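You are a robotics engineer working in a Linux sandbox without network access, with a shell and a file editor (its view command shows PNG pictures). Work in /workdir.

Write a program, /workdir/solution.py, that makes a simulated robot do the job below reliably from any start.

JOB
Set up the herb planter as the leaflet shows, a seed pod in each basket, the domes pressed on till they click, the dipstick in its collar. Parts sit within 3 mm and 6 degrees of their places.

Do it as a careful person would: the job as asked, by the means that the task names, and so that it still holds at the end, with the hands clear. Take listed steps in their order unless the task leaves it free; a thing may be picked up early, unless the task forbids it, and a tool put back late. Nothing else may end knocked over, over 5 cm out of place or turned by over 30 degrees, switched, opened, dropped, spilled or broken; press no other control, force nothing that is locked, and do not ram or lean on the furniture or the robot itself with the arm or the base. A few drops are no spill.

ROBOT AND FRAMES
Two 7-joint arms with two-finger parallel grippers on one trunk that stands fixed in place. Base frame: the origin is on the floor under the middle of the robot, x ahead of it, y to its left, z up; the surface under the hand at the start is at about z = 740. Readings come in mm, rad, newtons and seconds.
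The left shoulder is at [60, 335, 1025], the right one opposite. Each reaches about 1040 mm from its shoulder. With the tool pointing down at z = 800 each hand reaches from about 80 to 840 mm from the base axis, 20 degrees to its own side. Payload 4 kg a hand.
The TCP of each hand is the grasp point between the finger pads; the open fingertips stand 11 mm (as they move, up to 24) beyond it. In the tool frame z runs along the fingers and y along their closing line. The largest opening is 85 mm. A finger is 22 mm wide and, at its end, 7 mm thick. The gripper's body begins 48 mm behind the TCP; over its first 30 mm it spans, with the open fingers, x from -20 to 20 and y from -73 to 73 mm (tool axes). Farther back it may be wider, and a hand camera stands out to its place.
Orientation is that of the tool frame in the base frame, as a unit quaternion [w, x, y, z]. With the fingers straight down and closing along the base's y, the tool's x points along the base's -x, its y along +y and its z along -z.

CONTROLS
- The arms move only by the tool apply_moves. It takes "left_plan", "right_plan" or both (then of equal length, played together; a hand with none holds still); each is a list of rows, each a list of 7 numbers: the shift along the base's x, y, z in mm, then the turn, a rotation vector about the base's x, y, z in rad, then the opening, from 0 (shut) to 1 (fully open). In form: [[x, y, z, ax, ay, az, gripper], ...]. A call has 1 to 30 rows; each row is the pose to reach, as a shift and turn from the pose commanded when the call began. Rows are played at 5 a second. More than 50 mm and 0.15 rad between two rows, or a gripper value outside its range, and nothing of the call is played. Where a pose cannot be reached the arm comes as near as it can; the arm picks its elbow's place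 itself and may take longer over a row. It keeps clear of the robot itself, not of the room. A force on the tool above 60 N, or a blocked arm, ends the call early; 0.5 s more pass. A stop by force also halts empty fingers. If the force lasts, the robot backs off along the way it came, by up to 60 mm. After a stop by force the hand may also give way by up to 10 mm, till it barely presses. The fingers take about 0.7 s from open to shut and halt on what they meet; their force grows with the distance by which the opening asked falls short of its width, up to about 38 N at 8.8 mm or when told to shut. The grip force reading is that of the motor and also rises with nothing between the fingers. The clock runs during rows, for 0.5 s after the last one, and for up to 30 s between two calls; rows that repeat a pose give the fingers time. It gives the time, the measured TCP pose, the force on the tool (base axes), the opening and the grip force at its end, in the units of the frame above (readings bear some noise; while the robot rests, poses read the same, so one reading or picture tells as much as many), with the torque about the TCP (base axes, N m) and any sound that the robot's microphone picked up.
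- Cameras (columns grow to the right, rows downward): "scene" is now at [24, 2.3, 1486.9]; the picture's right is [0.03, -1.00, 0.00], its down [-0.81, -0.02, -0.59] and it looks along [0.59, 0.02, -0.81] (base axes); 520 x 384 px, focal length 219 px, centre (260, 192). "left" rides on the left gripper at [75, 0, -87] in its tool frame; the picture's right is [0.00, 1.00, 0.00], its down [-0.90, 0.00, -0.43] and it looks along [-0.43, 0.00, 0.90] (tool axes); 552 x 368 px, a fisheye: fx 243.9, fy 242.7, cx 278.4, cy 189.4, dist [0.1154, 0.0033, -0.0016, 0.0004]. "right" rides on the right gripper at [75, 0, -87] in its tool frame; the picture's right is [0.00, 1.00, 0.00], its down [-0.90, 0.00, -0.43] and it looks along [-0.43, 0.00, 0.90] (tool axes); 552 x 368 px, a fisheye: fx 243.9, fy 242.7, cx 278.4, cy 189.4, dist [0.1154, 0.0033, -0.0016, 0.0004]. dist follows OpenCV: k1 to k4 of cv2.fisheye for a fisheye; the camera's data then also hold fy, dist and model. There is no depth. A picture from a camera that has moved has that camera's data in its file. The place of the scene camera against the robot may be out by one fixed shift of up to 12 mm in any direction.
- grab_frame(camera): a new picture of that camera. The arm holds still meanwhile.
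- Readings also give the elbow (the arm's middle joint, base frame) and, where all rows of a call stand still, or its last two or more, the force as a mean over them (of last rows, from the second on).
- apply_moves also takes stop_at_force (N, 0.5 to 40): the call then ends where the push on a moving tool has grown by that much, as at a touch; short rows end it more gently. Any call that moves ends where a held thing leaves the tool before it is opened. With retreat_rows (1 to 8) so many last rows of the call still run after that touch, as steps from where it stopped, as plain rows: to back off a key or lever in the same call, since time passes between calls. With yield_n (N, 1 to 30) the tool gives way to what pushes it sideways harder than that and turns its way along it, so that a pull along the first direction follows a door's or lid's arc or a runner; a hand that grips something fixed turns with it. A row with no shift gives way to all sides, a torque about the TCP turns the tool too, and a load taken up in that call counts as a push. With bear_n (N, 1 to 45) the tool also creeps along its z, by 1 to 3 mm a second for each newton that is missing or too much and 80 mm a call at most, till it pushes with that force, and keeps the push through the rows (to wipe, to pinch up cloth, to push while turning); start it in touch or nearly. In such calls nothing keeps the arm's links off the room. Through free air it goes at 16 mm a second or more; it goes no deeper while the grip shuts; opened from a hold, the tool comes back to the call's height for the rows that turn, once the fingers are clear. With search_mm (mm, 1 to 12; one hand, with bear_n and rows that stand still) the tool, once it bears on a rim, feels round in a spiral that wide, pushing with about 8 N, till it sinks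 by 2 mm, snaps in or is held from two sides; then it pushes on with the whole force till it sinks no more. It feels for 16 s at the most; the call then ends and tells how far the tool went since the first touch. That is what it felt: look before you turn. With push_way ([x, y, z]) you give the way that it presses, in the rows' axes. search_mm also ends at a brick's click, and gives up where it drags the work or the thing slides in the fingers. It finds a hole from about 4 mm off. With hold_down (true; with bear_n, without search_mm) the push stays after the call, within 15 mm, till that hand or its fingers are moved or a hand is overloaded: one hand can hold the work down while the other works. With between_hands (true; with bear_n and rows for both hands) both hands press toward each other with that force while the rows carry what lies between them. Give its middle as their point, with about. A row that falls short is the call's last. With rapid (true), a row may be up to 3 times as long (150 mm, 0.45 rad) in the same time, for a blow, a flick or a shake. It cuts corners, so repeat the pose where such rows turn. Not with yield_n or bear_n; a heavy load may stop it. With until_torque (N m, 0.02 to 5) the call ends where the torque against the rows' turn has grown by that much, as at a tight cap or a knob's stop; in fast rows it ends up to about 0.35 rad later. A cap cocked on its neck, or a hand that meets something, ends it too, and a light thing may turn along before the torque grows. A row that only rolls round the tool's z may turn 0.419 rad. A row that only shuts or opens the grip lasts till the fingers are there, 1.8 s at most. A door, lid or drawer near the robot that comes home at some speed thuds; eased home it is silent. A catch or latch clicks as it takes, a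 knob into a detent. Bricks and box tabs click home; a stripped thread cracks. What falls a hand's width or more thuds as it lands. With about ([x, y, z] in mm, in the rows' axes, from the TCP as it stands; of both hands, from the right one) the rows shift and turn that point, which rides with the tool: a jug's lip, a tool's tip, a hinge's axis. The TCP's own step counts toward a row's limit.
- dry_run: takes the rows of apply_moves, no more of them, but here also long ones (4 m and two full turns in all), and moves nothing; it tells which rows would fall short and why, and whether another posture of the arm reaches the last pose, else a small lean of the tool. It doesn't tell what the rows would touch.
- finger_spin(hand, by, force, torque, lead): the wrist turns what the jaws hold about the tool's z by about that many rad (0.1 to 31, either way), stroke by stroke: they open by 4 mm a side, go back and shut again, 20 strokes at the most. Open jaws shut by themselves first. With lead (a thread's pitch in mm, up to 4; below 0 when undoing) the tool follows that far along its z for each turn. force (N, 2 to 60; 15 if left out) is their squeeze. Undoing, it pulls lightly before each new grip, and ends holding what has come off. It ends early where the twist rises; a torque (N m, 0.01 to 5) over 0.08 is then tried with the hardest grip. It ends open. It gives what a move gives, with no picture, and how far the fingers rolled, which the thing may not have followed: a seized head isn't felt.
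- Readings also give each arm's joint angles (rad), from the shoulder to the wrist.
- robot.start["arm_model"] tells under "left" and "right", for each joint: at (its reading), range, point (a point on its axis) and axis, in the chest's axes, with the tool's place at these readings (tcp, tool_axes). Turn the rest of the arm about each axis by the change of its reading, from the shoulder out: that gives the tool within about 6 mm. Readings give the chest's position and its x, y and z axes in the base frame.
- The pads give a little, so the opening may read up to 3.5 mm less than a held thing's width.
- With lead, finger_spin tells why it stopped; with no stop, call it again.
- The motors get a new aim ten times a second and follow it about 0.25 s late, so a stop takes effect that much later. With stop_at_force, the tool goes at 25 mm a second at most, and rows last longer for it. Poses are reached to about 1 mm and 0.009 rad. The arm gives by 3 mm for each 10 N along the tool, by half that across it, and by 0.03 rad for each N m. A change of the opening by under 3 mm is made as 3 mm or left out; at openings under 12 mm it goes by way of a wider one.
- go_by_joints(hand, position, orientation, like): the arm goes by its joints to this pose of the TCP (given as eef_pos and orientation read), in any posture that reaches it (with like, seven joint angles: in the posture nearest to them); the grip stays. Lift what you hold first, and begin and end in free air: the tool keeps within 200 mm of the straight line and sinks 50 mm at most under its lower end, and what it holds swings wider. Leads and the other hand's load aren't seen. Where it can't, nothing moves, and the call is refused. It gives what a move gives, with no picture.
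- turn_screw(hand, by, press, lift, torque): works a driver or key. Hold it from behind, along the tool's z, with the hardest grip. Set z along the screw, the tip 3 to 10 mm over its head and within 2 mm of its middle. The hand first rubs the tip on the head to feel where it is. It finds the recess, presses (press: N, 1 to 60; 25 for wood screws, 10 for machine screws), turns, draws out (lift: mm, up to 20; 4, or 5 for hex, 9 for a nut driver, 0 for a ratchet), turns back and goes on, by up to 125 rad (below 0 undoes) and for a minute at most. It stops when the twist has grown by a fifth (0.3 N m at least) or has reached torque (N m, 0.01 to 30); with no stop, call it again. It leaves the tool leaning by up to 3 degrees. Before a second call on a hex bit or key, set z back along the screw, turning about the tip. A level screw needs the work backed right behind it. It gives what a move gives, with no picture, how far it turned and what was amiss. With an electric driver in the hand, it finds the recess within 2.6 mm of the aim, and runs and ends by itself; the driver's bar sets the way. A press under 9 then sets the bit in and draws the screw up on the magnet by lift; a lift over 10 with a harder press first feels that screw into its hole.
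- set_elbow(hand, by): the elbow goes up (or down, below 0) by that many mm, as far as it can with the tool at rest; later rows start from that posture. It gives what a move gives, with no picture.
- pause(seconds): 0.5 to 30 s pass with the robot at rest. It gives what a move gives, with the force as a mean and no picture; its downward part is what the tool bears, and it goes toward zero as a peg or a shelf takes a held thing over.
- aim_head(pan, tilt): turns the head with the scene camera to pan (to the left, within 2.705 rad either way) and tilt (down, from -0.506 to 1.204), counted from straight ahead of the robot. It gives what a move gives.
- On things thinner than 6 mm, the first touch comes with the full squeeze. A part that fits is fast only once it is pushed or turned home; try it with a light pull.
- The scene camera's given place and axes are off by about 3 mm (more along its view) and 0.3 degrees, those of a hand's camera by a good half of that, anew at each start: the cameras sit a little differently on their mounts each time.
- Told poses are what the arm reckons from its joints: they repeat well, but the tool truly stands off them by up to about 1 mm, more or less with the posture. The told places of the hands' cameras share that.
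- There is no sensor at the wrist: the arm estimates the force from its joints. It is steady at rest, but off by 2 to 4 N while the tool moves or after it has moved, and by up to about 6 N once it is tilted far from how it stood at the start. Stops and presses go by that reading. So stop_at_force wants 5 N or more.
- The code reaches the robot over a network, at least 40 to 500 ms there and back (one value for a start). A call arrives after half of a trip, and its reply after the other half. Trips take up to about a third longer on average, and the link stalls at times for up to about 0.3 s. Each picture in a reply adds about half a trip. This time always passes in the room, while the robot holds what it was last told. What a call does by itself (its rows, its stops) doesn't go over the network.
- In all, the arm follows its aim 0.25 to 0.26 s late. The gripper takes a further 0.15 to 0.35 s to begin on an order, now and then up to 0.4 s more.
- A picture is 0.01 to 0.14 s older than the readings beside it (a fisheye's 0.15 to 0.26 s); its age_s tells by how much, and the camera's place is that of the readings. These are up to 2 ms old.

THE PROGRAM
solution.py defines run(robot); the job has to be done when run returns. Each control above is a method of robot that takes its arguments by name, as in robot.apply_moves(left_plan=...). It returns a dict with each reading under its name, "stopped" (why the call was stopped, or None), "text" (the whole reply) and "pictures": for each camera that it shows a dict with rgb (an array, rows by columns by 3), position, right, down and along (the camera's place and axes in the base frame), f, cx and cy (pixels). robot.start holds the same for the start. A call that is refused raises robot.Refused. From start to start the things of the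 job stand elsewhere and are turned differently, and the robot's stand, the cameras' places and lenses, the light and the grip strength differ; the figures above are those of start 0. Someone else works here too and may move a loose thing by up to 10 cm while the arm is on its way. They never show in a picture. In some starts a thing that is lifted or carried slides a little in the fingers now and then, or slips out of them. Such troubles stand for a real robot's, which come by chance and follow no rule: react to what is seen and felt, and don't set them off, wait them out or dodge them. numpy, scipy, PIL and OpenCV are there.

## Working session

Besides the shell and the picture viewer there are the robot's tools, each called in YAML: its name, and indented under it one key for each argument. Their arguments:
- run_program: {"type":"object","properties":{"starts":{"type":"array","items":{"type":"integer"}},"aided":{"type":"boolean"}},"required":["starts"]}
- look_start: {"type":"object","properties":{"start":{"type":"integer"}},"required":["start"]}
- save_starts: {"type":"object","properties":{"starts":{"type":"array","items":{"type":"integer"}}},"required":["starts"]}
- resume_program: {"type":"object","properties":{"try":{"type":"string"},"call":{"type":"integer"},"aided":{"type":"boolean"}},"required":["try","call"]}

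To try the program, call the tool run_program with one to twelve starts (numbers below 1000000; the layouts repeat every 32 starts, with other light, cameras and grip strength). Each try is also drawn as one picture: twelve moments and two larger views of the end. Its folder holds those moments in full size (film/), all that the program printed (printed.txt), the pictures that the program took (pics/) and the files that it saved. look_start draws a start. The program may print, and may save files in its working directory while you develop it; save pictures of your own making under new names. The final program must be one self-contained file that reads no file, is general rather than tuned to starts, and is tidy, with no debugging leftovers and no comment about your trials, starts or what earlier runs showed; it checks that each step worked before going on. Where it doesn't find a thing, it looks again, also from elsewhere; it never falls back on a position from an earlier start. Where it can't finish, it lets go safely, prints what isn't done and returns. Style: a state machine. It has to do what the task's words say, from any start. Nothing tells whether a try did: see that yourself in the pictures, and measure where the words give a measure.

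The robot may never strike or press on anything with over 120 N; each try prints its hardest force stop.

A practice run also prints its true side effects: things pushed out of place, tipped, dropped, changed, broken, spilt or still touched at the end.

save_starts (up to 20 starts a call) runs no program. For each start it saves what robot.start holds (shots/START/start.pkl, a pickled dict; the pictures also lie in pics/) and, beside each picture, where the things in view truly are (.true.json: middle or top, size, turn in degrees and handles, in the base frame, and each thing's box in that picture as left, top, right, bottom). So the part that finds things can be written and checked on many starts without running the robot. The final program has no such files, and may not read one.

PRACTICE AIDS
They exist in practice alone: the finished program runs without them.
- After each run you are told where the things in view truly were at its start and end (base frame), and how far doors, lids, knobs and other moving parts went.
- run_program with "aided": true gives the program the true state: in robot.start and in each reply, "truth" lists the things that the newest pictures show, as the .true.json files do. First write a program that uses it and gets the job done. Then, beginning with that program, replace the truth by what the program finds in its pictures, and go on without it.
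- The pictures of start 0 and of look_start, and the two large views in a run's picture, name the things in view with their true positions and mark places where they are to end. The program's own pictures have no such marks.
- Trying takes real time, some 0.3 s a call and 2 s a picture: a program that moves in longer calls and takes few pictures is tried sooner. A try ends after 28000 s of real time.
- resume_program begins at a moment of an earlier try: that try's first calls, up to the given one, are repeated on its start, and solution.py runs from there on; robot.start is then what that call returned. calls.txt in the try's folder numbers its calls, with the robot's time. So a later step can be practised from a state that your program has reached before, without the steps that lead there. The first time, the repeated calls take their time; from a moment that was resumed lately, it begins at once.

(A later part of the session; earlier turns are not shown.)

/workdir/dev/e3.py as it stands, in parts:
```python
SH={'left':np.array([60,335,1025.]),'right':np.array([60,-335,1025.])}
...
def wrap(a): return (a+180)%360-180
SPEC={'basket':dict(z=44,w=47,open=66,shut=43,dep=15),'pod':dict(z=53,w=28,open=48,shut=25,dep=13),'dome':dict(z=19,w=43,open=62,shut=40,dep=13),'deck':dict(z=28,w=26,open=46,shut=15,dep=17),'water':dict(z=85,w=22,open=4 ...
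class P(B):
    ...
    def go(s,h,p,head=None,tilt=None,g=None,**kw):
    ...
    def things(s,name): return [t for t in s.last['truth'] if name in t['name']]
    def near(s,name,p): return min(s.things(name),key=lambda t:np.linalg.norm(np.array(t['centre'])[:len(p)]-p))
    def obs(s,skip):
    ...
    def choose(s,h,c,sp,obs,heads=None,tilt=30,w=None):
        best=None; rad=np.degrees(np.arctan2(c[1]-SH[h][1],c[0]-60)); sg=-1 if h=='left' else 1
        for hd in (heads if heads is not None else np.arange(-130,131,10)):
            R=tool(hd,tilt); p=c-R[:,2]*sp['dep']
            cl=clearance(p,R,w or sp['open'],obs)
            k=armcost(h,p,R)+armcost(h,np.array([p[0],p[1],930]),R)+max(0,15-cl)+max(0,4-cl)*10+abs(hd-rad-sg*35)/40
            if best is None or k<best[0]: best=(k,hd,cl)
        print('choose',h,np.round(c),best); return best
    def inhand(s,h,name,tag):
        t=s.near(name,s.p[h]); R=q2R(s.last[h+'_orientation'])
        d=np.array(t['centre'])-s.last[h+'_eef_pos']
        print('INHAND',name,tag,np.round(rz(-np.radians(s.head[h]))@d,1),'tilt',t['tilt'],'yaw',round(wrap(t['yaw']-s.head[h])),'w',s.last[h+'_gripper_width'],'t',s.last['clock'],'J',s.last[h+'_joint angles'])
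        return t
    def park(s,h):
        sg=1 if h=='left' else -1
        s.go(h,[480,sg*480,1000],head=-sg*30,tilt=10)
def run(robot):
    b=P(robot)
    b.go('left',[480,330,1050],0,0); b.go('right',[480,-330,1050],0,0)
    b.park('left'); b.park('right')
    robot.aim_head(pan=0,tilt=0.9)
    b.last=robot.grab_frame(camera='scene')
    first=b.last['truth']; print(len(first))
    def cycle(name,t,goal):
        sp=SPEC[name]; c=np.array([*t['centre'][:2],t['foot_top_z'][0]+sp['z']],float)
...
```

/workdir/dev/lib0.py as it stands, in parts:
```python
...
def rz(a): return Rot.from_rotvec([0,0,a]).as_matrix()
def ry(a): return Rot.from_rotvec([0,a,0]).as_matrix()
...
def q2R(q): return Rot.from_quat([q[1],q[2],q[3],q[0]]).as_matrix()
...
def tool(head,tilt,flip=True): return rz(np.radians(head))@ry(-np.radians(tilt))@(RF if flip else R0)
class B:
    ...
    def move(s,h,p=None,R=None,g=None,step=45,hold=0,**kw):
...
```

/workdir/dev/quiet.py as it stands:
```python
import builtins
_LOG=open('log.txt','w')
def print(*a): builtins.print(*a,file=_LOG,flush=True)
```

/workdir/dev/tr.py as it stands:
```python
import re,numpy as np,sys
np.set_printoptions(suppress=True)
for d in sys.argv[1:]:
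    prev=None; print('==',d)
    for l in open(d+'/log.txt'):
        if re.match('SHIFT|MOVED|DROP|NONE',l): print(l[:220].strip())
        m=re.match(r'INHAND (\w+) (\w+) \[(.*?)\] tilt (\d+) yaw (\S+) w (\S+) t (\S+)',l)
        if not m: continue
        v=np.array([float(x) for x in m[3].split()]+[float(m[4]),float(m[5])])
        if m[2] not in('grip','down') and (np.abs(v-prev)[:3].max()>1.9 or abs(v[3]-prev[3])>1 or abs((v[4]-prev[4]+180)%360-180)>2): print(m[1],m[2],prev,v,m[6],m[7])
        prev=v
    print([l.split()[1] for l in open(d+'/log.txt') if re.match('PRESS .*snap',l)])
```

```bash
cd /workdir/runs; grep -v "extra {'left_mean force': \[[^]]*\], 'right_mean force': \[[^]]*\]}" 007_start38/log.txt | awk '/t 287.4/{f=1} f{print; n++} n>22{exit}' | cut -c1-170; for d in 007* 006*; do f=$d/log.txt; [ -f $f ] || f=$d/printed.txt; [ -f $f ] && grep -E "^INHAND dome down" $f | sed 's/.*tilt \([0-9]*\) yaw.* w \([0-9.]*\) .*/\1,\2/' | tr '\n' ' ' ; grep -E "^PLACED dome" $f | sed 's/.*\] \[//' | tr '\n' ' '; echo $d; done
```

```text
move right [601.5 -33.  869.3] -> [602.3, -32.9, 869.4] F [-0.3, 2.4, 0.6] w 45.2 25.4 t 287.4 None []
INHAND dome pre [  5.6   0.1 -12.4] tilt 0 yaw -55 w 45.2 t 287.4 J [0.147, 0.705, -0.304, 1.635, -0.318, 0.44, 0.967]
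move right [601.5 -33.  848.3] -> [602.0, -32.5, 850.6] F [0.7, 2.7, 2.0] w 45.2 24.6 t 288.8 None []
INHAND dome down [  5.4  -0.3 -12.6] tilt 0 yaw -55 w 45.2 t 288.8 J [0.138, 0.74, -0.319, 1.653, -0.318, 0.389, 0.984]
TEXT , tilt: [0.0, 0.902] None
move right [602.  -32.5 850.6] -> [602.1, -32.5, 848.6] F [-2.1, 2.7, -1.1] w 55.1 0.2 t 290.2 None []
move right [602.  -32.5 895.6] -> [602.1, -32.8, 893.7] F [-0.8, 3.8, -1.6] w 55.1 0.0 t 290.9 None []
PLACED dome [-0.4  0.2] [819.0, 856.0] 0
move right [605. -28. 901.] -> [604.8, -27.7, 899.1] F [0.6, 2.2, 1.4] w 0.0 33.2 t 292.7 None []
  extra {'heard': 'snap'}
move right [605. -28. 882.] -> [605.2, -28.4, 880.2] F [0.5, 3.1, 0.5] w 0.0 32.9 t 293.5 None []
move right [605. -28. 882.] -> [606.1, -27.5, 878.4] F [-7.2, -1.9, 38.5] w 0.0 32.9 t 295.7 None []
PRESS 38 None [-7.2, -1.9, 38.5] [606.1, -27.5, 878.4] None 
move right [606.1 -27.5 878.4] -> [606.4, -27.4, 878.4] F [-9.5, -3.2, 45.2] w 0.0 32.6 t 297.8 None []
PRESS 45 None [-9.5, -3.2, 45.2] [606.4, -27.4, 878.4] None 
  rebase [ -1.2  -0.2 -29.4] , tilt: [0.0, 0.902]
move right [606.4 -27.4 908.4] -> [605.2, -27.6, 879.0] F [0.3, 2.6, 2.4] w 0.0 33.0 t 298.6 None []
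move right [606.4 -27.4 908.4] -> [605.4, -28.3, 905.1] F [0.4, 4.1, -0.5] w 0.0 32.4 t 299.3 None []
PRESSED dome [-0.4  0.2] [818.0, 855.0] 0
  rebase [-1.2 -0.6 -3.2] , tilt: [0.0, 0.902]
move right [606.4 -27.4 930. ] -> [605.2, -28.0, 926.8] F [0.7, 3.7, -1.3] w 0.0 32.7 t 300.1 None []
move right [606.4 -27.4 930. ] -> [607.3, -27.6, 929.9] F [1.4, 2.3, -1.0] w 0.0 32.9 t 300.8 None []
move right [ 480. -480. 1000.] -> [481.5, -479.4, 1000.1] F [0.3, 2.3, -0.7] w 0.0 32.3 t 304.4 None []
4,44.5 1,43.2 0,44.8 0,42.9 819.0, 856.0] 0 819.0, 856.0] 0 819.0, 856.0] 0 819.0, 856.0] 0 007_start10
007_start11
007_start12
0,43.6 0,43.6 0,44.6 0,44.3 819.0, 856.0] 0 819.0, 856.0] 0 819.0, 856.0] 0 819.0, 856.0] 0 007_start13
9,44.0 0,45.1 0,45.1 0,44.0 819.0, 856.0] 0 819.0, 856.0] 0 819.0, 856.0] 0 819.0, 856.0] 0 007_start14
1,45.2 0,43.5 0,45.2 0,44.9 819.0, 856.0] 0 819.0, 856.0] 0 819.0, 856.0] 0 819.0, 856.0] 0 007_start15
007_start35
0,44.4 0,44.4 0,43.6 1,44.4 819.0, 856.0] 0 819.0, 856.0] 0 819.0, 856.0] 0 819.0, 856.0] 0 007_start37
2,43.9 4,43.2 0,45.2 2,44.6 819.0, 856.0] 0 816.0, 868.0] 16 819.0, 856.0] 0 819.0, 856.0] 0 007_start38
0,44.9 0,44.9 0,43.5 0,44.9 819.0, 856.0] 0 819.0, 856.0] 0 819.0, 856.0] 0 819.0, 856.0] 0 007_start7
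1,45.2 0,45.2 0,44.8 0,44.8 819.0, 856.0] 0 819.0, 856.0] 0 819.0, 856.0] 0 819.0, 856.0] 0 007_start8
0,44.8 0,43.7 0,45.2 0,43.7 819.0, 856.0] 0 819.0, 856.0] 0 819.0, 856.0] 0 819.0, 856.0] 0 007_start9
0,45.2 7,42.8 1,44.0 3,45.2 819.0, 856.0] 0 819.0, 856.0] 0 819.0, 856.0] 0 819.0, 856.0] 0 006_start1
0,43.2 4,42.9 1,44.1 2,42.9 819.0, 856.0] 0 819.0, 856.0] 0 819.0, 856.0] 0 819.0, 856.0] 0 006_start2
1,44.5 1,43.6 0,44.8 0,43.6 819.0, 856.0] 0 819.0, 856.0] 0 819.0, 856.0] 0 819.0, 856.0] 0 006_start3
0,44.9 1,43.5 0,44.9 0,44.4 819.0, 856.0] 0 819.0, 856.0] 0 819.0, 856.0] 0 819.0, 856.0] 0 006_start4
0,44.7 0,44.5 1,43.2 0,43.9 819.0, 856.0] 0 819.0, 856.0] 0 819.0, 856.0] 0 819.0, 856.0] 0 006_start5
0,44.1 7,42.9 0,45.2 1,44.5 819.0, 856.0] 0 819.0, 856.0] 0 819.0, 856.0] 0 819.0, 856.0] 0 006_start6
```

```bash
cd /workdir && df -h . | tail -1
python3 - <<'E'
s=open('dev/e3.py').read()
s=s[:s.index('def run(robot):')]
s+='''
META=[]
def look(b,h,tag):
    r=b.r.grab_frame(camera=h); p=r['pictures'][h]
    META.append(dict(tag=tag,hand=h,pos=list(p['position']),truth=r['truth'],all=b.last['truth'],tcp=b.last[h+'_eef_pos'],q=b.last[h+'_orientation'],w=b.last[h+'_gripper_width']))
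    pickle.dump(META,open('meta.pkl','wb'))
def refresh(b):
    b.r.grab_frame(camera='scene'); b.move('left')
def survey(b,tag):
    for h,sg in(('left',1),('right',-1)):
        for x,y in((420,380),(690,380),(690,110),(420,110)):
            b.go(h,[x-31,sg*y,980],0,25,g=85); look(b,h,tag)
        b.park(h)
def home(b):
    for h,sg in(('left',1),('right',-1)):
        R=tool(-sg*30,10); q=Rot.from_matrix(R).as_quat()
        r=b.r.go_by_joints(hand=h,position=[480,sg*480,1000],orientation=[q[3],q[0],q[1],q[2]],like=[0,.4,0,1.6,0,1.,0]); b.last=r
        print(r['text']); b.p[h]=np.array(r[h+'_eef_pos']); b.R[h]=q2R(r[h+'_orientation']); b.head[h]=-sg*30; b.tilt[h]=10
    b.r.aim_head(pan=0,tilt=0.9)
'''
open('dev/e4base.py','w').write(s)
E
cat > dev/e4.py <<'E'
def run(robot):
    b=P(robot); home(b); refresh(b); survey(b,'survey'); refresh(b)
    try: r=robot.dry_run(left_plan=[[100,0,0,0,0,0,1],[900,0,0,0,0,1.,1]]); print(r)
    except Exception as e: print(e)
    print(robot.dry_run(left_plan=[[100,0,0,0,0,0,1],[100,-300,0,0,0,1.,1]]))
    def cycle(name,t,goal):
        sp=dict(SPEC[name]); c=np.array([*t['centre'][:2],t['foot_top_z'][0]+sp['z']],float)
        h='left' if c[1]>(0 if name!='deck' else b.things('tank')[0]['centre'][1]) else 'right'
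        o='left' if h=='right' else 'right'
        if abs(b.p[o][1])<470 or b.p[o][2]<990: b.park(o)
        for it in range(3):
            heads=None if name!='deck' else [wrap(t['yaw']+90) if abs(wrap(t['yaw']+90))<90 else wrap(t['yaw']-90)]
            far=max(np.linalg.norm(c[:2]-SH[h][:2]),np.linalg.norm(goal()[:2]-SH[h][:2]))
            tl=30 if name in('deck','dome') else float(np.clip((far-640)/5.5,5,30))
            k,hd,cl=b.choose(h,c,sp,b.obs(t),heads,tilt=tl)
            R=tool(hd,tl); p=c-R[:,2]*sp['dep']
            b.go(h,[p[0],p[1],900],hd,tl,g=sp['open'])
            b.go(h,[p[0],p[1],max(855,p[2]+45)]); look(b,h,'hover_'+name)
            b.go(h,[p[0],p[1],t['foot_top_z'][1]+36]); look(b,h,'low_'+name); refresh(b)
            t=b.near(name,c[:2])
            if np.linalg.norm(c[:2]-t['centre'][:2])>2:
                print('MOVED',name,c,t); b.go(h,[p[0],p[1],900],hold=5); t=b.near(name,c[:2]); c[:2]=t['centre'][:2]; continue
            b.go(h,p); break
        b.move(h,g=sp['shut'],hold=2); b.inhand(h,name,'grip')
        zc=960 if name=='water' else 920
        b.go(h,[p[0],p[1],zc]); b.inhand(h,name,'lift')
        g=goal(); gc=np.array([g[0],g[1],g[2]+sp['z']])
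        heads=None
        if name=='deck':
            ty=b.things('tank')[0]['yaw']; dy=t['yaw']-hd
            heads=[x for x in (wrap(ty-dy),wrap(ty-dy+180))]
        k,hd,cl=b.choose(h,gc+[0,0,{'basket':14,'pod':16}.get(name,0)],sp,b.obs(dict(centre=gc,name='')),heads,tilt=tl,w=sp['w']+12)
        R=tool(hd,tl); p=gc-R[:,2]*sp['dep']
        if name=='deck':
            b.go(h,np.array([p[0],p[1],zc])-rz(np.radians(hd))@[115,0,0],hd); look(b,h,'before_tank'); refresh(b)
        b.go(h,[p[0],p[1],zc],hd); t=b.inhand(h,name,'carry')
        if b.last[h+'_gripper_width']<sp['w']-2.5 or t['centre'][2]<830:
            print('DROPPED',name,t); b.r.pause(seconds=2); survey(b,'dropped'); refresh(b); return False
        g=goal(); gc=np.array([g[0],g[1],g[2]+sp['z']]); 
        p=np.array([*(b.p[h][:2]+gc[:2]-t['centre'][:2]),p[2]])
        pre={'deck':18,'basket':52,'pod':59,'water':82,'dome':28}[name]
        b.go(h,p+[0,0,pre]); b.inhand(h,name,'pre'); look(b,h,'pre_'+name)
        r=b.go(h,p+[0,0,{'deck':-1,'basket':8,'pod':16,'water':5,'dome':-1}[name]],stop_at_force=7); look(b,h,'down_'+name)
        r=b.move(h,g=sp['w']+12,hold=1); 
        b.go(h,b.p[h]+[0,0,55]); look(b,h,'after_'+name); refresh(b); t=b.near(name,gc); print('PLACED',name,np.round(np.array(t['centre'][:2])-g[:2],1),t['foot_top_z'],t['tilt'])
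        b.go(h,[*b.p[h][:2],920]); return True
    def slot(u,z):
        def f():
            d=b.things('deck')[0]; a=np.radians(d['yaw']); return np.array([d['centre'][0]+u*np.cos(a),d['centre'][1]+u*np.sin(a),z])
        return f
    def loose(name):
        return [t for t in b.things(name) if t['foot_top_z'][0]<747 and t['tilt']<5]
    if not cycle('deck',b.things('deck')[0],lambda:np.array([*b.things('tank')[0]['centre'][:2],801.])): return
    for name,z in(('basket',773),('pod',777),('water',762),('dome',819)):
        for u in ((-113,113,-50,50) if name!='water' else (0,)):
            l=loose(name)
            if not l: print('NONE',name); continue
            cycle(name,min(l,key=lambda t:np.linalg.norm(t['centre'][:2]-slot(u,z)()[:2])),slot(u,z))
    b.park('left'); b.park('right')
E
cat dev/quiet.py dev/lib0.py dev/e4base.py dev/e4.py > solution.py
```

```text
/dev/vda        252G  1.6G   80G   2% /
```

run_program:
  starts: [1,6,11,12,15,35]
  aided: true

```text
start 1: the program ran to its end; ended at 369 s after 354 calls; force stops 0; side effects: none; picture: runs/008_start1/film.png
truly, at the start (base frame, mm): planter tank middle [604.0, -57.0, 775.0], turned -93.0 degrees; planter deck middle [747.0, -64.0, 758.0], turned -91.0 degrees; net basket middle [480.0, 104.0, 767.0], turned 95.0 degrees; peat seed pod middle [880.0, 268.0, 772.0], turned -153.0 degrees; net basket middle [495.0, 219.0, 767.0], turned 43.0 degrees; peat seed pod middle [515.0, -81.0, 772.0], turned -169.0 degrees; net basket middle [637.0, -553.0, 767.0], turned -82.0 degrees; peat seed pod middle [550.0, -441.0, 772.0], turned 175.0 degrees; net basket middle [430.0, -88.0, 767.0], turned 128.0 degrees; peat seed pod middle [596.0, -389.0, 772.0], turned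 145.0 degrees; water dipstick middle [714.0, -430.0, 790.0], turned -99.0 degrees; seedling dome middle [643.0, 160.0, 758.0], turned -118.0 degrees; seedling dome middle [724.0, 168.0, 758.0], turned -94.0 degrees; seedling dome middle [811.0, -365.0, 758.0], turned 171.0 degrees; seedling dome middle [416.0, -460.0, 758.0], turned 144.0 degrees
truly, at the end (base frame, mm): planter tank middle [604.0, -57.0, 775.0], turned -93.0 degrees; planter deck middle [603.0, -56.0, 819.0], turned -93.0 degrees; net basket middle [608.0, 57.0, 800.0], turned 96.0 degrees; peat seed pod middle [605.0, -6.0, 809.0], turned 151.0 degrees; net basket middle [605.0, -7.0, 800.0], turned 24.0 degrees; peat seed pod middle [608.0, 56.0, 809.0], turned -115.0 degrees; net basket middle [601.0, -105.0, 800.0], turned -49.0 degrees; peat seed pod middle [600.0, -104.0, 809.0], turned -145.0 degrees; net basket middle [598.0, -169.0, 800.0], turned 108.0 degrees; peat seed pod middle [597.0, -168.0, 809.0], turned 168.0 degrees; water dipstick middle [603.0, -56.0, 807.0], turned -68.0 degrees; seedling dome middle [608.0, 57.0, 838.0], turned -18.0 degrees; seedling dome middle [605.0, -7.0, 838.0], turned -113.0 degrees; seedling dome middle [598.0, -169.0, 838.0], turned -168.0 degrees; seedling dome middle [600.0, -105.0, 838.0], turned 164.0 degrees; dipstick holder middle [714.0, -431.0, 765.0], turned -99.0 degrees

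start 6: the program ran to its end; ended at 492 s after 362 calls; force stops 0; side effects: none; picture: runs/008_start6/film.png
truly, at the start (base frame, mm): planter tank middle [600.0, -78.0, 775.0], turned -95.0 degrees; planter deck middle [735.0, -94.0, 758.0], turned -90.0 degrees; net basket middle [461.0, 100.0, 767.0], turned -147.0 degrees; peat seed pod middle [444.0, -43.0, 772.0], turned 130.0 degrees; net basket middle [700.0, 132.0, 767.0], turned 84.0 degrees; peat seed pod middle [421.0, 214.0, 772.0], turned 112.0 degrees; net basket middle [635.0, -294.0, 767.0], turned 117.0 degrees; peat seed pod middle [461.0, -504.0, 772.0], turned -21.0 degrees; net basket middle [436.0, -118.0, 767.0], turned 48.0 degrees; peat seed pod middle [564.0, -267.0, 772.0], turned 94.0 degrees; water dipstick middle [649.0, -453.0, 790.0], turned -118.0 degrees; seedling dome middle [585.0, 234.0, 758.0], turned 17.0 degrees; seedling dome middle [897.0, 217.0, 758.0], turned 161.0 degrees; seedling dome middle [555.0, -369.0, 758.0], turned -15.0 degrees; seedling dome middle [461.0, -266.0, 758.0], turned -4.0 degrees; dipstick holder middle [649.0, -453.0, 765.0], turned -118.0 degrees
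truly, at the end (base frame, mm): planter tank middle [600.0, -78.0, 775.0], turned -95.0 degrees; planter deck middle [601.0, -78.0, 819.0], turned -95.0 degrees; net basket middle [597.0, -128.0, 800.0], turned -153.0 degrees; peat seed pod middle [610.0, 35.0, 809.0], turned 142.0 degrees; net basket middle [611.0, 35.0, 800.0], turned 79.0 degrees; peat seed pod middle [606.0, -28.0, 809.0], turned 102.0 degrees; net basket middle [591.0, -191.0, 800.0], turned 123.0 degrees; peat seed pod middle [505.0, -316.0, 753.0], turned 8.0 degrees; net basket middle [606.0, -27.0, 800.0], turned 49.0 degrees; peat seed pod middle [590.0, -190.0, 809.0], turned 84.0 degrees; water dipstick middle [602.0, -77.0, 807.0], turned -76.0 degrees; seedling dome middle [610.0, 35.0, 838.0], turned 7.0 degrees; seedling dome middle [597.0, -127.0, 838.0], turned 93.0 degrees; seedling dome middle [606.0, -27.0, 838.0], turned -10.0 degrees; seedling dome middle [591.0, -191.0, 838.0], turned -55.0 degrees; dipstick holder middle [649.0, -453.0, 765.0], turned -118.0 degrees

start 11: the program ran to its end; ended at 478 s after 328 calls; force stops 0; side effects: none; picture: runs/008_start11/film.png
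truly, at the start (base frame, mm): planter tank middle [457.0, -123.0, 775.0], turned 45.0 degrees; planter deck middle [693.0, -38.0, 758.0], turned -87.0 degrees; net basket middle [684.0, 318.0, 767.0], turned 27.0 degrees; peat seed pod middle [701.0, 205.0, 772.0], turned 3.0 degrees; net basket middle [420.0, 77.0, 767.0], turned 173.0 degrees; peat seed pod middle [607.0, 159.0, 772.0], turned 44.0 degrees; net basket middle [578.0, -316.0, 767.0], turned -158.0 degrees; peat seed pod middle [843.0, -480.0, 772.0], turned 167.0 degrees; net basket middle [699.0, -486.0, 767.0], turned -79.0 degrees; peat seed pod middle [759.0, -265.0, 772.0], turned 105.0 degrees; water dipstick middle [621.0, -405.0, 790.0], turned -71.0 degrees; seedling dome middle [438.0, 203.0, 758.0], turned -120.0 degrees; seedling dome middle [878.0, 191.0, 758.0], turned -116.0 degrees; seedling dome middle [444.0, -444.0, 758.0], turned -36.0 degrees; seedling dome middle [872.0, -402.0, 758.0], turned 105.0 degrees; dipstick holder middle [621.0, -405.0, 765.0], turned -71.0 degrees
truly, at the end (base frame, mm): planter tank middle [457.0, -123.0, 775.0], turned 45.0 degrees; planter deck middle [457.0, -123.0, 819.0], turned -135.0 degrees; net basket middle [492.0, -87.0, 800.0], turned -21.0 degrees; peat seed pod middle [493.0, -88.0, 809.0], turned -48.0 degrees; net basket middle [537.0, -42.0, 800.0], turned 174.0 degrees; peat seed pod middle [535.0, -42.0, 809.0], turned 5.0 degrees; net basket middle [377.0, -203.0, 800.0], turned -127.0 degrees; peat seed pod middle [422.0, -159.0, 809.0], turned -126.0 degrees; net basket middle [423.0, -158.0, 800.0], turned -35.0 degrees; peat seed pod middle [377.0, -202.0, 809.0], turned 156.0 degrees; water dipstick middle [621.0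, -405.0, 790.0], turned -71.0 degrees; seedling dome middle [537.0, -43.0, 838.0], turned -126.0 degrees; seedling dome middle [492.0, -87.0, 838.0], turned 141.0 degrees; seedling dome middle [377.0, -203.0, 838.0], turned 24.0 degrees; seedling dome middle [422.0, -159.0, 838.0], turned 168.0 degrees; dipstick holder middle [621.0, -405.0, 765.0], turned -71.0 degrees

start 12: the program ran to its end; ended at 451 s after 356 calls; force stops 0; side effects: none; picture: runs/008_start12/film.png
truly, at the start (base frame, mm): planter tank middle [639.0, 48.0, 775.0], turned -93.0 degrees; planter deck middle [771.0, 63.0, 758.0], turned -89.0 degrees; net basket middle [551.0, 375.0, 767.0], turned 48.0 degrees; peat seed pod middle [780.0, 352.0, 772.0], turned 56.0 degrees; net basket middle [636.0, 411.0, 767.0], turned -13.0 degrees; peat seed pod middle [703.0, 252.0, 772.0], turned -148.0 degrees; net basket middle [826.0, -372.0, 767.0], turned 174.0 degrees; peat seed pod middle [492.0, -38.0, 772.0], turned 176.0 degrees; net basket middle [643.0, -193.0, 767.0], turned 103.0 degrees; peat seed pod middle [744.0, -179.0, 772.0], turned -106.0 degrees; water dipstick middle [683.0, -373.0, 790.0], turned -80.0 degrees; seedling dome middle [512.0, 32.0, 758.0], turned -17.0 degrees; seedling dome middle [529.0, 160.0, 758.0], turned -4.0 degrees; seedling dome middle [786.0, -248.0, 758.0], turned 42.0 degrees; seedling dome middle [567.0, -343.0, 758.0], turned 170.0 degrees; dipstick holder middle [683.0, -373.0, 765.0], turned -80.0 degrees
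truly, at the end (base frame, mm): planter tank middle [639.0, 48.0, 775.0], turned -93.0 degrees; planter deck middle [638.0, 49.0, 819.0], turned -93.0 degrees; net basket middle [645.0, 162.0, 800.0], turned 29.0 degrees; peat seed pod middle [640.0, 99.0, 809.0], turned 24.0 degrees; net basket middle [640.0, 99.0, 800.0], turned -44.0 degrees; peat seed pod middle [645.0, 163.0, 809.0], turned -161.0 degrees; net basket middle [636.0, -2.0, 800.0], turned -137.0 degrees; peat seed pod middle [633.0, -63.0, 809.0], turned 166.0 degrees; net basket middle [632.0, -64.0, 800.0], turned 111.0 degrees; peat seed pod middle [636.0, -2.0, 809.0], turned -77.0 degrees; water dipstick middle [638.0, 49.0, 807.0], turned -51.0 degrees; seedling dome middle [633.0, -64.0, 838.0], turned -18.0 degrees; seedling dome middle [645.0, 162.0, 838.0], turned -14.0 degrees; seedling dome middle [640.0, 99.0, 838.0], turned 70.0 degrees; seedling dome middle [636.0, -2.0, 838.0], turned -159.0 degrees; dipstick holder middle [684.0, -373.0, 765.0], turned -80.0 degrees

start 15: the program ran to its end; ended at 408 s after 353 calls; force stops 0; side effects: none; picture: runs/008_start15/film.png
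truly, at the start (base frame, mm): planter tank middle [629.0, 22.0, 775.0], turned 87.0 degrees; planter deck middle [788.0, 76.0, 758.0], turned -77.0 degrees; net basket middle [686.0, 353.0, 767.0], turned 69.0 degrees; peat seed pod middle [531.0, -26.0, 772.0], turned 7.0 degrees; net basket middle [493.0, 153.0, 767.0], turned -96.0 degrees; peat seed pod middle [475.0, 352.0, 772.0], turned 108.0 degrees; net basket middle [494.0, -95.0, 767.0], turned -162.0 degrees; peat seed pod middle [627.0, -416.0, 772.0], turned -103.0 degrees; net basket middle [440.0, -173.0, 767.0], turned 84.0 degrees; peat seed pod middle [750.0, -248.0, 772.0], turned -93.0 degrees; water dipstick middle [735.0, -361.0, 790.0], turned -92.0 degrees; seedling dome middle [769.0, 316.0, 758.0], turned -59.0 degrees; seedling dome middle [661.0, 496.0, 758.0], turned 112.0 degrees; seedling dome middle [580.0, -208.0, 758.0], turned -160.0 degrees; seedling dome middle [860.0, -278.0, 758.0], turned 41.0 degrees
truly, at the end (base frame, mm): planter tank middle [629.0, 22.0, 775.0], turned 87.0 degrees; planter deck middle [628.0, 22.0, 819.0], turned -93.0 degrees; net basket middle [632.0, 72.0, 800.0], turned 42.0 degrees; peat seed pod middle [635.0, 136.0, 809.0], turned 52.0 degrees; net basket middle [634.0, 136.0, 800.0], turned -87.0 degrees; peat seed pod middle [632.0, 74.0, 809.0], turned 73.0 degrees; net basket middle [622.0, -91.0, 800.0], turned -167.0 degrees; peat seed pod middle [625.0, -28.0, 809.0], turned -73.0 degrees; net basket middle [626.0, -28.0, 800.0], turned 88.0 degrees; peat seed pod middle [622.0, -89.0, 809.0], turned -79.0 degrees; water dipstick middle [628.0, 22.0, 807.0], turned -48.0 degrees; seedling dome middle [634.0, 136.0, 838.0], turned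 -64.0 degrees; seedling dome middle [626.0, -28.0, 838.0], turned 62.0 degrees; seedling dome middle [622.0, -90.0, 838.0], turned -158.0 degrees; seedling dome middle [632.0, 72.0, 838.0], turned 96.0 degrees; dipstick holder middle [735.0, -361.0, 765.0], turned -92.0 degrees

start 35: the program ran to its end; ended at 370 s after 350 calls; force stops 0; side effects: none; picture: runs/008_start35/film.png
truly, at the start (base frame, mm): planter tank middle [595.0, 0.0, 775.0], turned -90.0 degrees; planter deck middle [750.0, 22.0, 758.0], turned 101.0 degrees; net basket middle [465.0, -12.0, 767.0], turned 102.0 degrees; peat seed pod middle [718.0, 369.0, 772.0], turned -28.0 degrees; net basket middle [474.0, 168.0, 767.0], turned -172.0 degrees; peat seed pod middle [427.0, 54.0, 772.0], turned -40.0 degrees; net basket middle [410.0, -306.0, 767.0], turned 120.0 degrees; peat seed pod middle [835.0, -211.0, 772.0], turned -115.0 degrees; net basket middle [827.0, -408.0, 767.0], turned -5.0 degrees; peat seed pod middle [514.0, -209.0, 772.0], turned -168.0 degrees; water dipstick middle [586.0, -275.0, 790.0], turned -115.0 degrees; seedling dome middle [783.0, 375.0, 758.0], turned -99.0 degrees; seedling dome middle [729.0, 238.0, 758.0], turned -179.0 degrees; seedling dome middle [743.0, -184.0, 758.0], turned -137.0 degrees; seedling dome middle [721.0, -292.0, 758.0], turned -129.0 degrees
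truly, at the end (base frame, mm): planter tank middle [595.0, 0.0, 775.0], turned -90.0 degrees; planter deck middle [595.0, -1.0, 819.0], turned 90.0 degrees; net basket middle [595.0, -114.0, 800.0], turned 91.0 degrees; peat seed pod middle [596.0, 51.0, 809.0], turned -60.0 degrees; net basket middle [594.0, 113.0, 800.0], turned -162.0 degrees; peat seed pod middle [593.0, 112.0, 809.0], turned -28.0 degrees; net basket middle [595.0, -51.0, 800.0], turned 109.0 degrees; peat seed pod middle [596.0, -50.0, 809.0], turned -92.0 degrees; net basket middle [596.0, 50.0, 800.0], turned 38.0 degrees; peat seed pod middle [595.0, -114.0, 809.0], turned -158.0 degrees; water dipstick middle [595.0, -1.0, 807.0], turned -83.0 degrees; seedling dome middle [596.0, 49.0, 838.0], turned -142.0 degrees; seedling dome middle [594.0, 112.0, 838.0], turned 160.0 degrees; seedling dome middle [595.0, -114.0, 838.0], turned -120.0 degrees; seedling dome middle [595.0, -51.0, 838.0], turned -99.0 degrees; dipstick holder middle [585.0, -275.0, 765.0], turned -115.0 degrees
```

```bash
cd /workdir; python3 dev/tr.py runs/008_* | cut -c1-150; grep -A3 "^{'stopped" runs/008_start1/log.txt | cut -c1-900 | head; grep -c "out of reach" runs/008*/log.txt; du -sh runs
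```

```text
== runs/008_start1
SHIFT net basket [626.0, -482.0, 767.0] -86.0 tcp [ 636. -553.  831.] t 140.7
MOVED basket [ 637. -553.  784.] {'name': 'net basket', 'centre': [626.0, -482.0, 767.0], 'size': [49.0, 47.0, 55.0], 'yaw': -86.0, 'tilt': 0, 'foot_t
SHIFT net basket [601.0, -107.0, 800.0] -50.0 tcp [609.  55. 920.] t 179.4
[]
== runs/008_start11
SHIFT peat seed pod [843.0, -480.0, 772.0] 167.0 tcp [ 376. -203.  920.] t 144.6
SHIFT seedling dome [444.0, -444.0, 758.0] -36.0 tcp [683. 319. 799.] t 157.5
SHIFT seedling dome [872.0, -402.0, 758.0] 105.0 tcp [ 698. -486.  831.] t 187.6
SHIFT seedling dome [872.0, -402.0, 758.0] 105.0 tcp [ 421. -159.  920.] t 212.0
SHIFT peat seed pod [701.0, 205.0, 772.0] 3.0 tcp [537. -42. 914.] t 241.1
SHIFT seedling dome [878.0, 191.0, 758.0] -116.0 tcp [ 421. -165.  857.] t 338.2
NONE water
dome carry [  6.7  -0.3 -11.    0.   95. ] [  6.5  -0.3 -10.7   1.   98. ] 43.3 463.5
[]
== runs/008_start12
SHIFT planter deck [796.0, -2.0, 758.0] -89.0 tcp [763.  63. 855.] t 51.4
MOVED deck [771.  63. 768.] {'name': 'planter deck', 'centre': [796.0, -2.0, 758.0], 'size': [300.0, 96.0, 36.0], 'yaw': -89.0, 'tilt': 0, 'foot_top_z
SHIFT seedling dome [786.0, -248.0, 758.0] 42.0 tcp [634.  -8. 920.] t 193.9
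SHIFT seedling dome [786.0, -248.0, 758.0] 42.0 tcp [644. 162. 920.] t 221.0
[]
== runs/008_start15
SHIFT net basket [466.0, 165.0, 767.0] -95.0 tcp [492. 154. 855.] t 73.2
SHIFT net basket [422.0, 185.0, 767.0] -93.0 tcp [492. 154. 831.] t 74.4
MOVED basket [493. 153. 784.] {'name': 'net basket', 'centre': [422.0, 185.0, 767.0], 'size': [49.0, 47.0, 55.0], 'yaw': -93.0, 'tilt': 0, 'foot_top_z
SHIFT seedling dome [860.0, -278.0, 758.0] 41.0 tcp [ 439. -174.  799.] t 164.9
SHIFT seedling dome [661.0, 496.0, 758.0] 112.0 tcp [629.  66. 848.] t 369.2
[]
== runs/008_start35
SHIFT seedling dome [743.0, -184.0, 758.0] -137.0 tcp [ 513. -210.  840.] t 163.4
pod carry [   5.8   -0.6  -32.6    2.  -145. ] [   4.2   -1.   -31.2    2.  -149. ] 28.1 217.8
water lift [   1.2    0.5  -53.2    1.  -155. ] [   0.8    0.1  -56.7    0.  -154. ] 21.6 266.0
SHIFT seedling dome [721.0, -292.0, 758.0] -129.0 tcp [594.  -2. 920.] t 277.1
dome lift [  8.5  -0.2  -9.    0.  174. ] [  10.3   -0.3   -9.7    1.  -180. ] 41.6 287.9
[]
== runs/008_start6
deck carry [  7.5  -0.9 -25.8   0.  -90. ] [  6.8  -0.7 -29.3   1.  -89. ] 26.1 63.8
SHIFT net basket [518.0, 156.0, 767.0] -144.0 tcp [460. 103. 831.] t 165.7
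MOVED basket [461. 100. 784.] {'name': 'net basket', 'centre': [518.0, 156.0, 767.0], 'size': [49.0, 47.0, 55.0], 'yaw': -144.0, 'tilt': 0, 'foot_top_
SHIFT seedling dome [897.0, 217.0, 758.0] 161.0 tcp [516. 159. 831.] t 175.1
SHIFT seedling dome [897.0, 217.0, 758.0] 161.0 tcp [604. -26. 859.] t 271.9
pod carry [  1.3  -0.9 -34.8   0.  -30. ] [ -54.7  -26.2 -111.6    0.    24. ] 25.0 298.1
DROPPED pod {'name': 'peat seed pod', 'centre': [591.0, -190.0, 809.0], 'size': [28.0, 28.0, 64.0], 'yaw': 84.0, 'tilt': 0, 'foot_top_z': [777.0, 841.
water lift [   1.4   -0.2  -54.5    1.  -138. ] [   1.3   -0.4  -57.6    0.  -137. ] 21.4 346.2
dome pre [  7.1  -1.5 -12.6   0.  -66. ] [  8.2  -1.  -11.9   0.  -69. ] 43.7 439.9
[]
{'stopped': None, 'text': 'left hand would fall short: row 2 (row 2: joint 4 at its end (1 is at the shoulder); short by 607.0 mm and 0.768 rad; no clear posture reaches the last pose from here)', 'left hand would fall short': 'row 2 (row 2: joint 4 at its end (1 is at the shoulder); short by 607.0 mm and 0.768 rad; no clear posture reaches the last pose from here)', 'truth': [{'name': 'planter tank', 'centre': [604.0, -57.0, 775.0], 'size': [300.0, 96.0, 70.0], 'yaw': -93.0, 'tilt': 0, 'foot_top_z': [740.0, 810.0]}, {'name': 'planter deck', 'centre': [747.0, -64.0, 758.0], 'size': [300.0, 96.0, 36.0], 'yaw': -91.0, 'tilt': 0, 'foot_top_z': [740.0, 776.0]}, {'name': 'net basket', 'centre': [480.0, 104.0, 767.0], 'size': [49.0, 47.0, 55.0], 'yaw': 95.0, 'tilt': 0, 'foot_top_z': [740.0, 795.0]}, {'name': 'peat seed pod', 'centre': [880.0, 268.0, 772.0], 'size': [28.0, 28.0, 64.0], 'yaw': -
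{'stopped': None, 'text': 'every row is in reach', 'every row is in reach': '', 'truth': [{'name': 'planter tank', 'centre': [604.0, -57.0, 775.0], 'size': [300.0, 96.0, 70.0], 'yaw': -93.0, 'tilt': 0, 'foot_top_z': [740.0, 810.0]}, {'name': 'planter deck', 'centre': [747.0, -64.0, 758.0], 'size': [300.0, 96.0, 36.0], 'yaw': -91.0, 'tilt': 0, 'foot_top_z': [740.0, 776.0]}, {'name': 'net basket', 'centre': [480.0, 104.0, 767.0], 'size': [49.0, 47.0, 55.0], 'yaw': 95.0, 'tilt': 0, 'foot_top_z': [740.0, 795.0]}, {'name': 'peat seed pod', 'centre': [880.0, 268.0, 772.0], 'size': [28.0, 28.0, 64.0], 'yaw': -153.0, 'tilt': 0, 'foot_top_z': [740.0, 804.0]}, {'name': 'net basket', 'centre': [495.0, 219.0, 767.0], 'size': [49.0, 47.0, 55.0], 'yaw': 43.0, 'tilt': 0, 'foot_top_z': [740.0, 795.0]}, {'name': 'peat seed pod', 'centre': [515.0, -81.0, 772.0], 'size': [28.0, 28.0, 64.0], 'yaw': -169.0, 
choose right [747. -64. 768.] (np.float64(1.4381920668761627), -1.0, np.float64(27.577416682614484))
move right [738.5 -63.9 900. ] -> [739.3, -61.9, 900.4] F [-0.3, 0.7, 1.9] w 46.4 0.0 t 42.6 None []
  rebase [1.89870541 1.75165455 3.9       ] , tilt: [-0.002, 0.901]
runs/008_start1/log.txt:0
runs/008_start11/log.txt:0
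runs/008_start12/log.txt:0
runs/008_start15/log.txt:0
runs/008_start35/log.txt:0
runs/008_start6/log.txt:0
382M	runs
```

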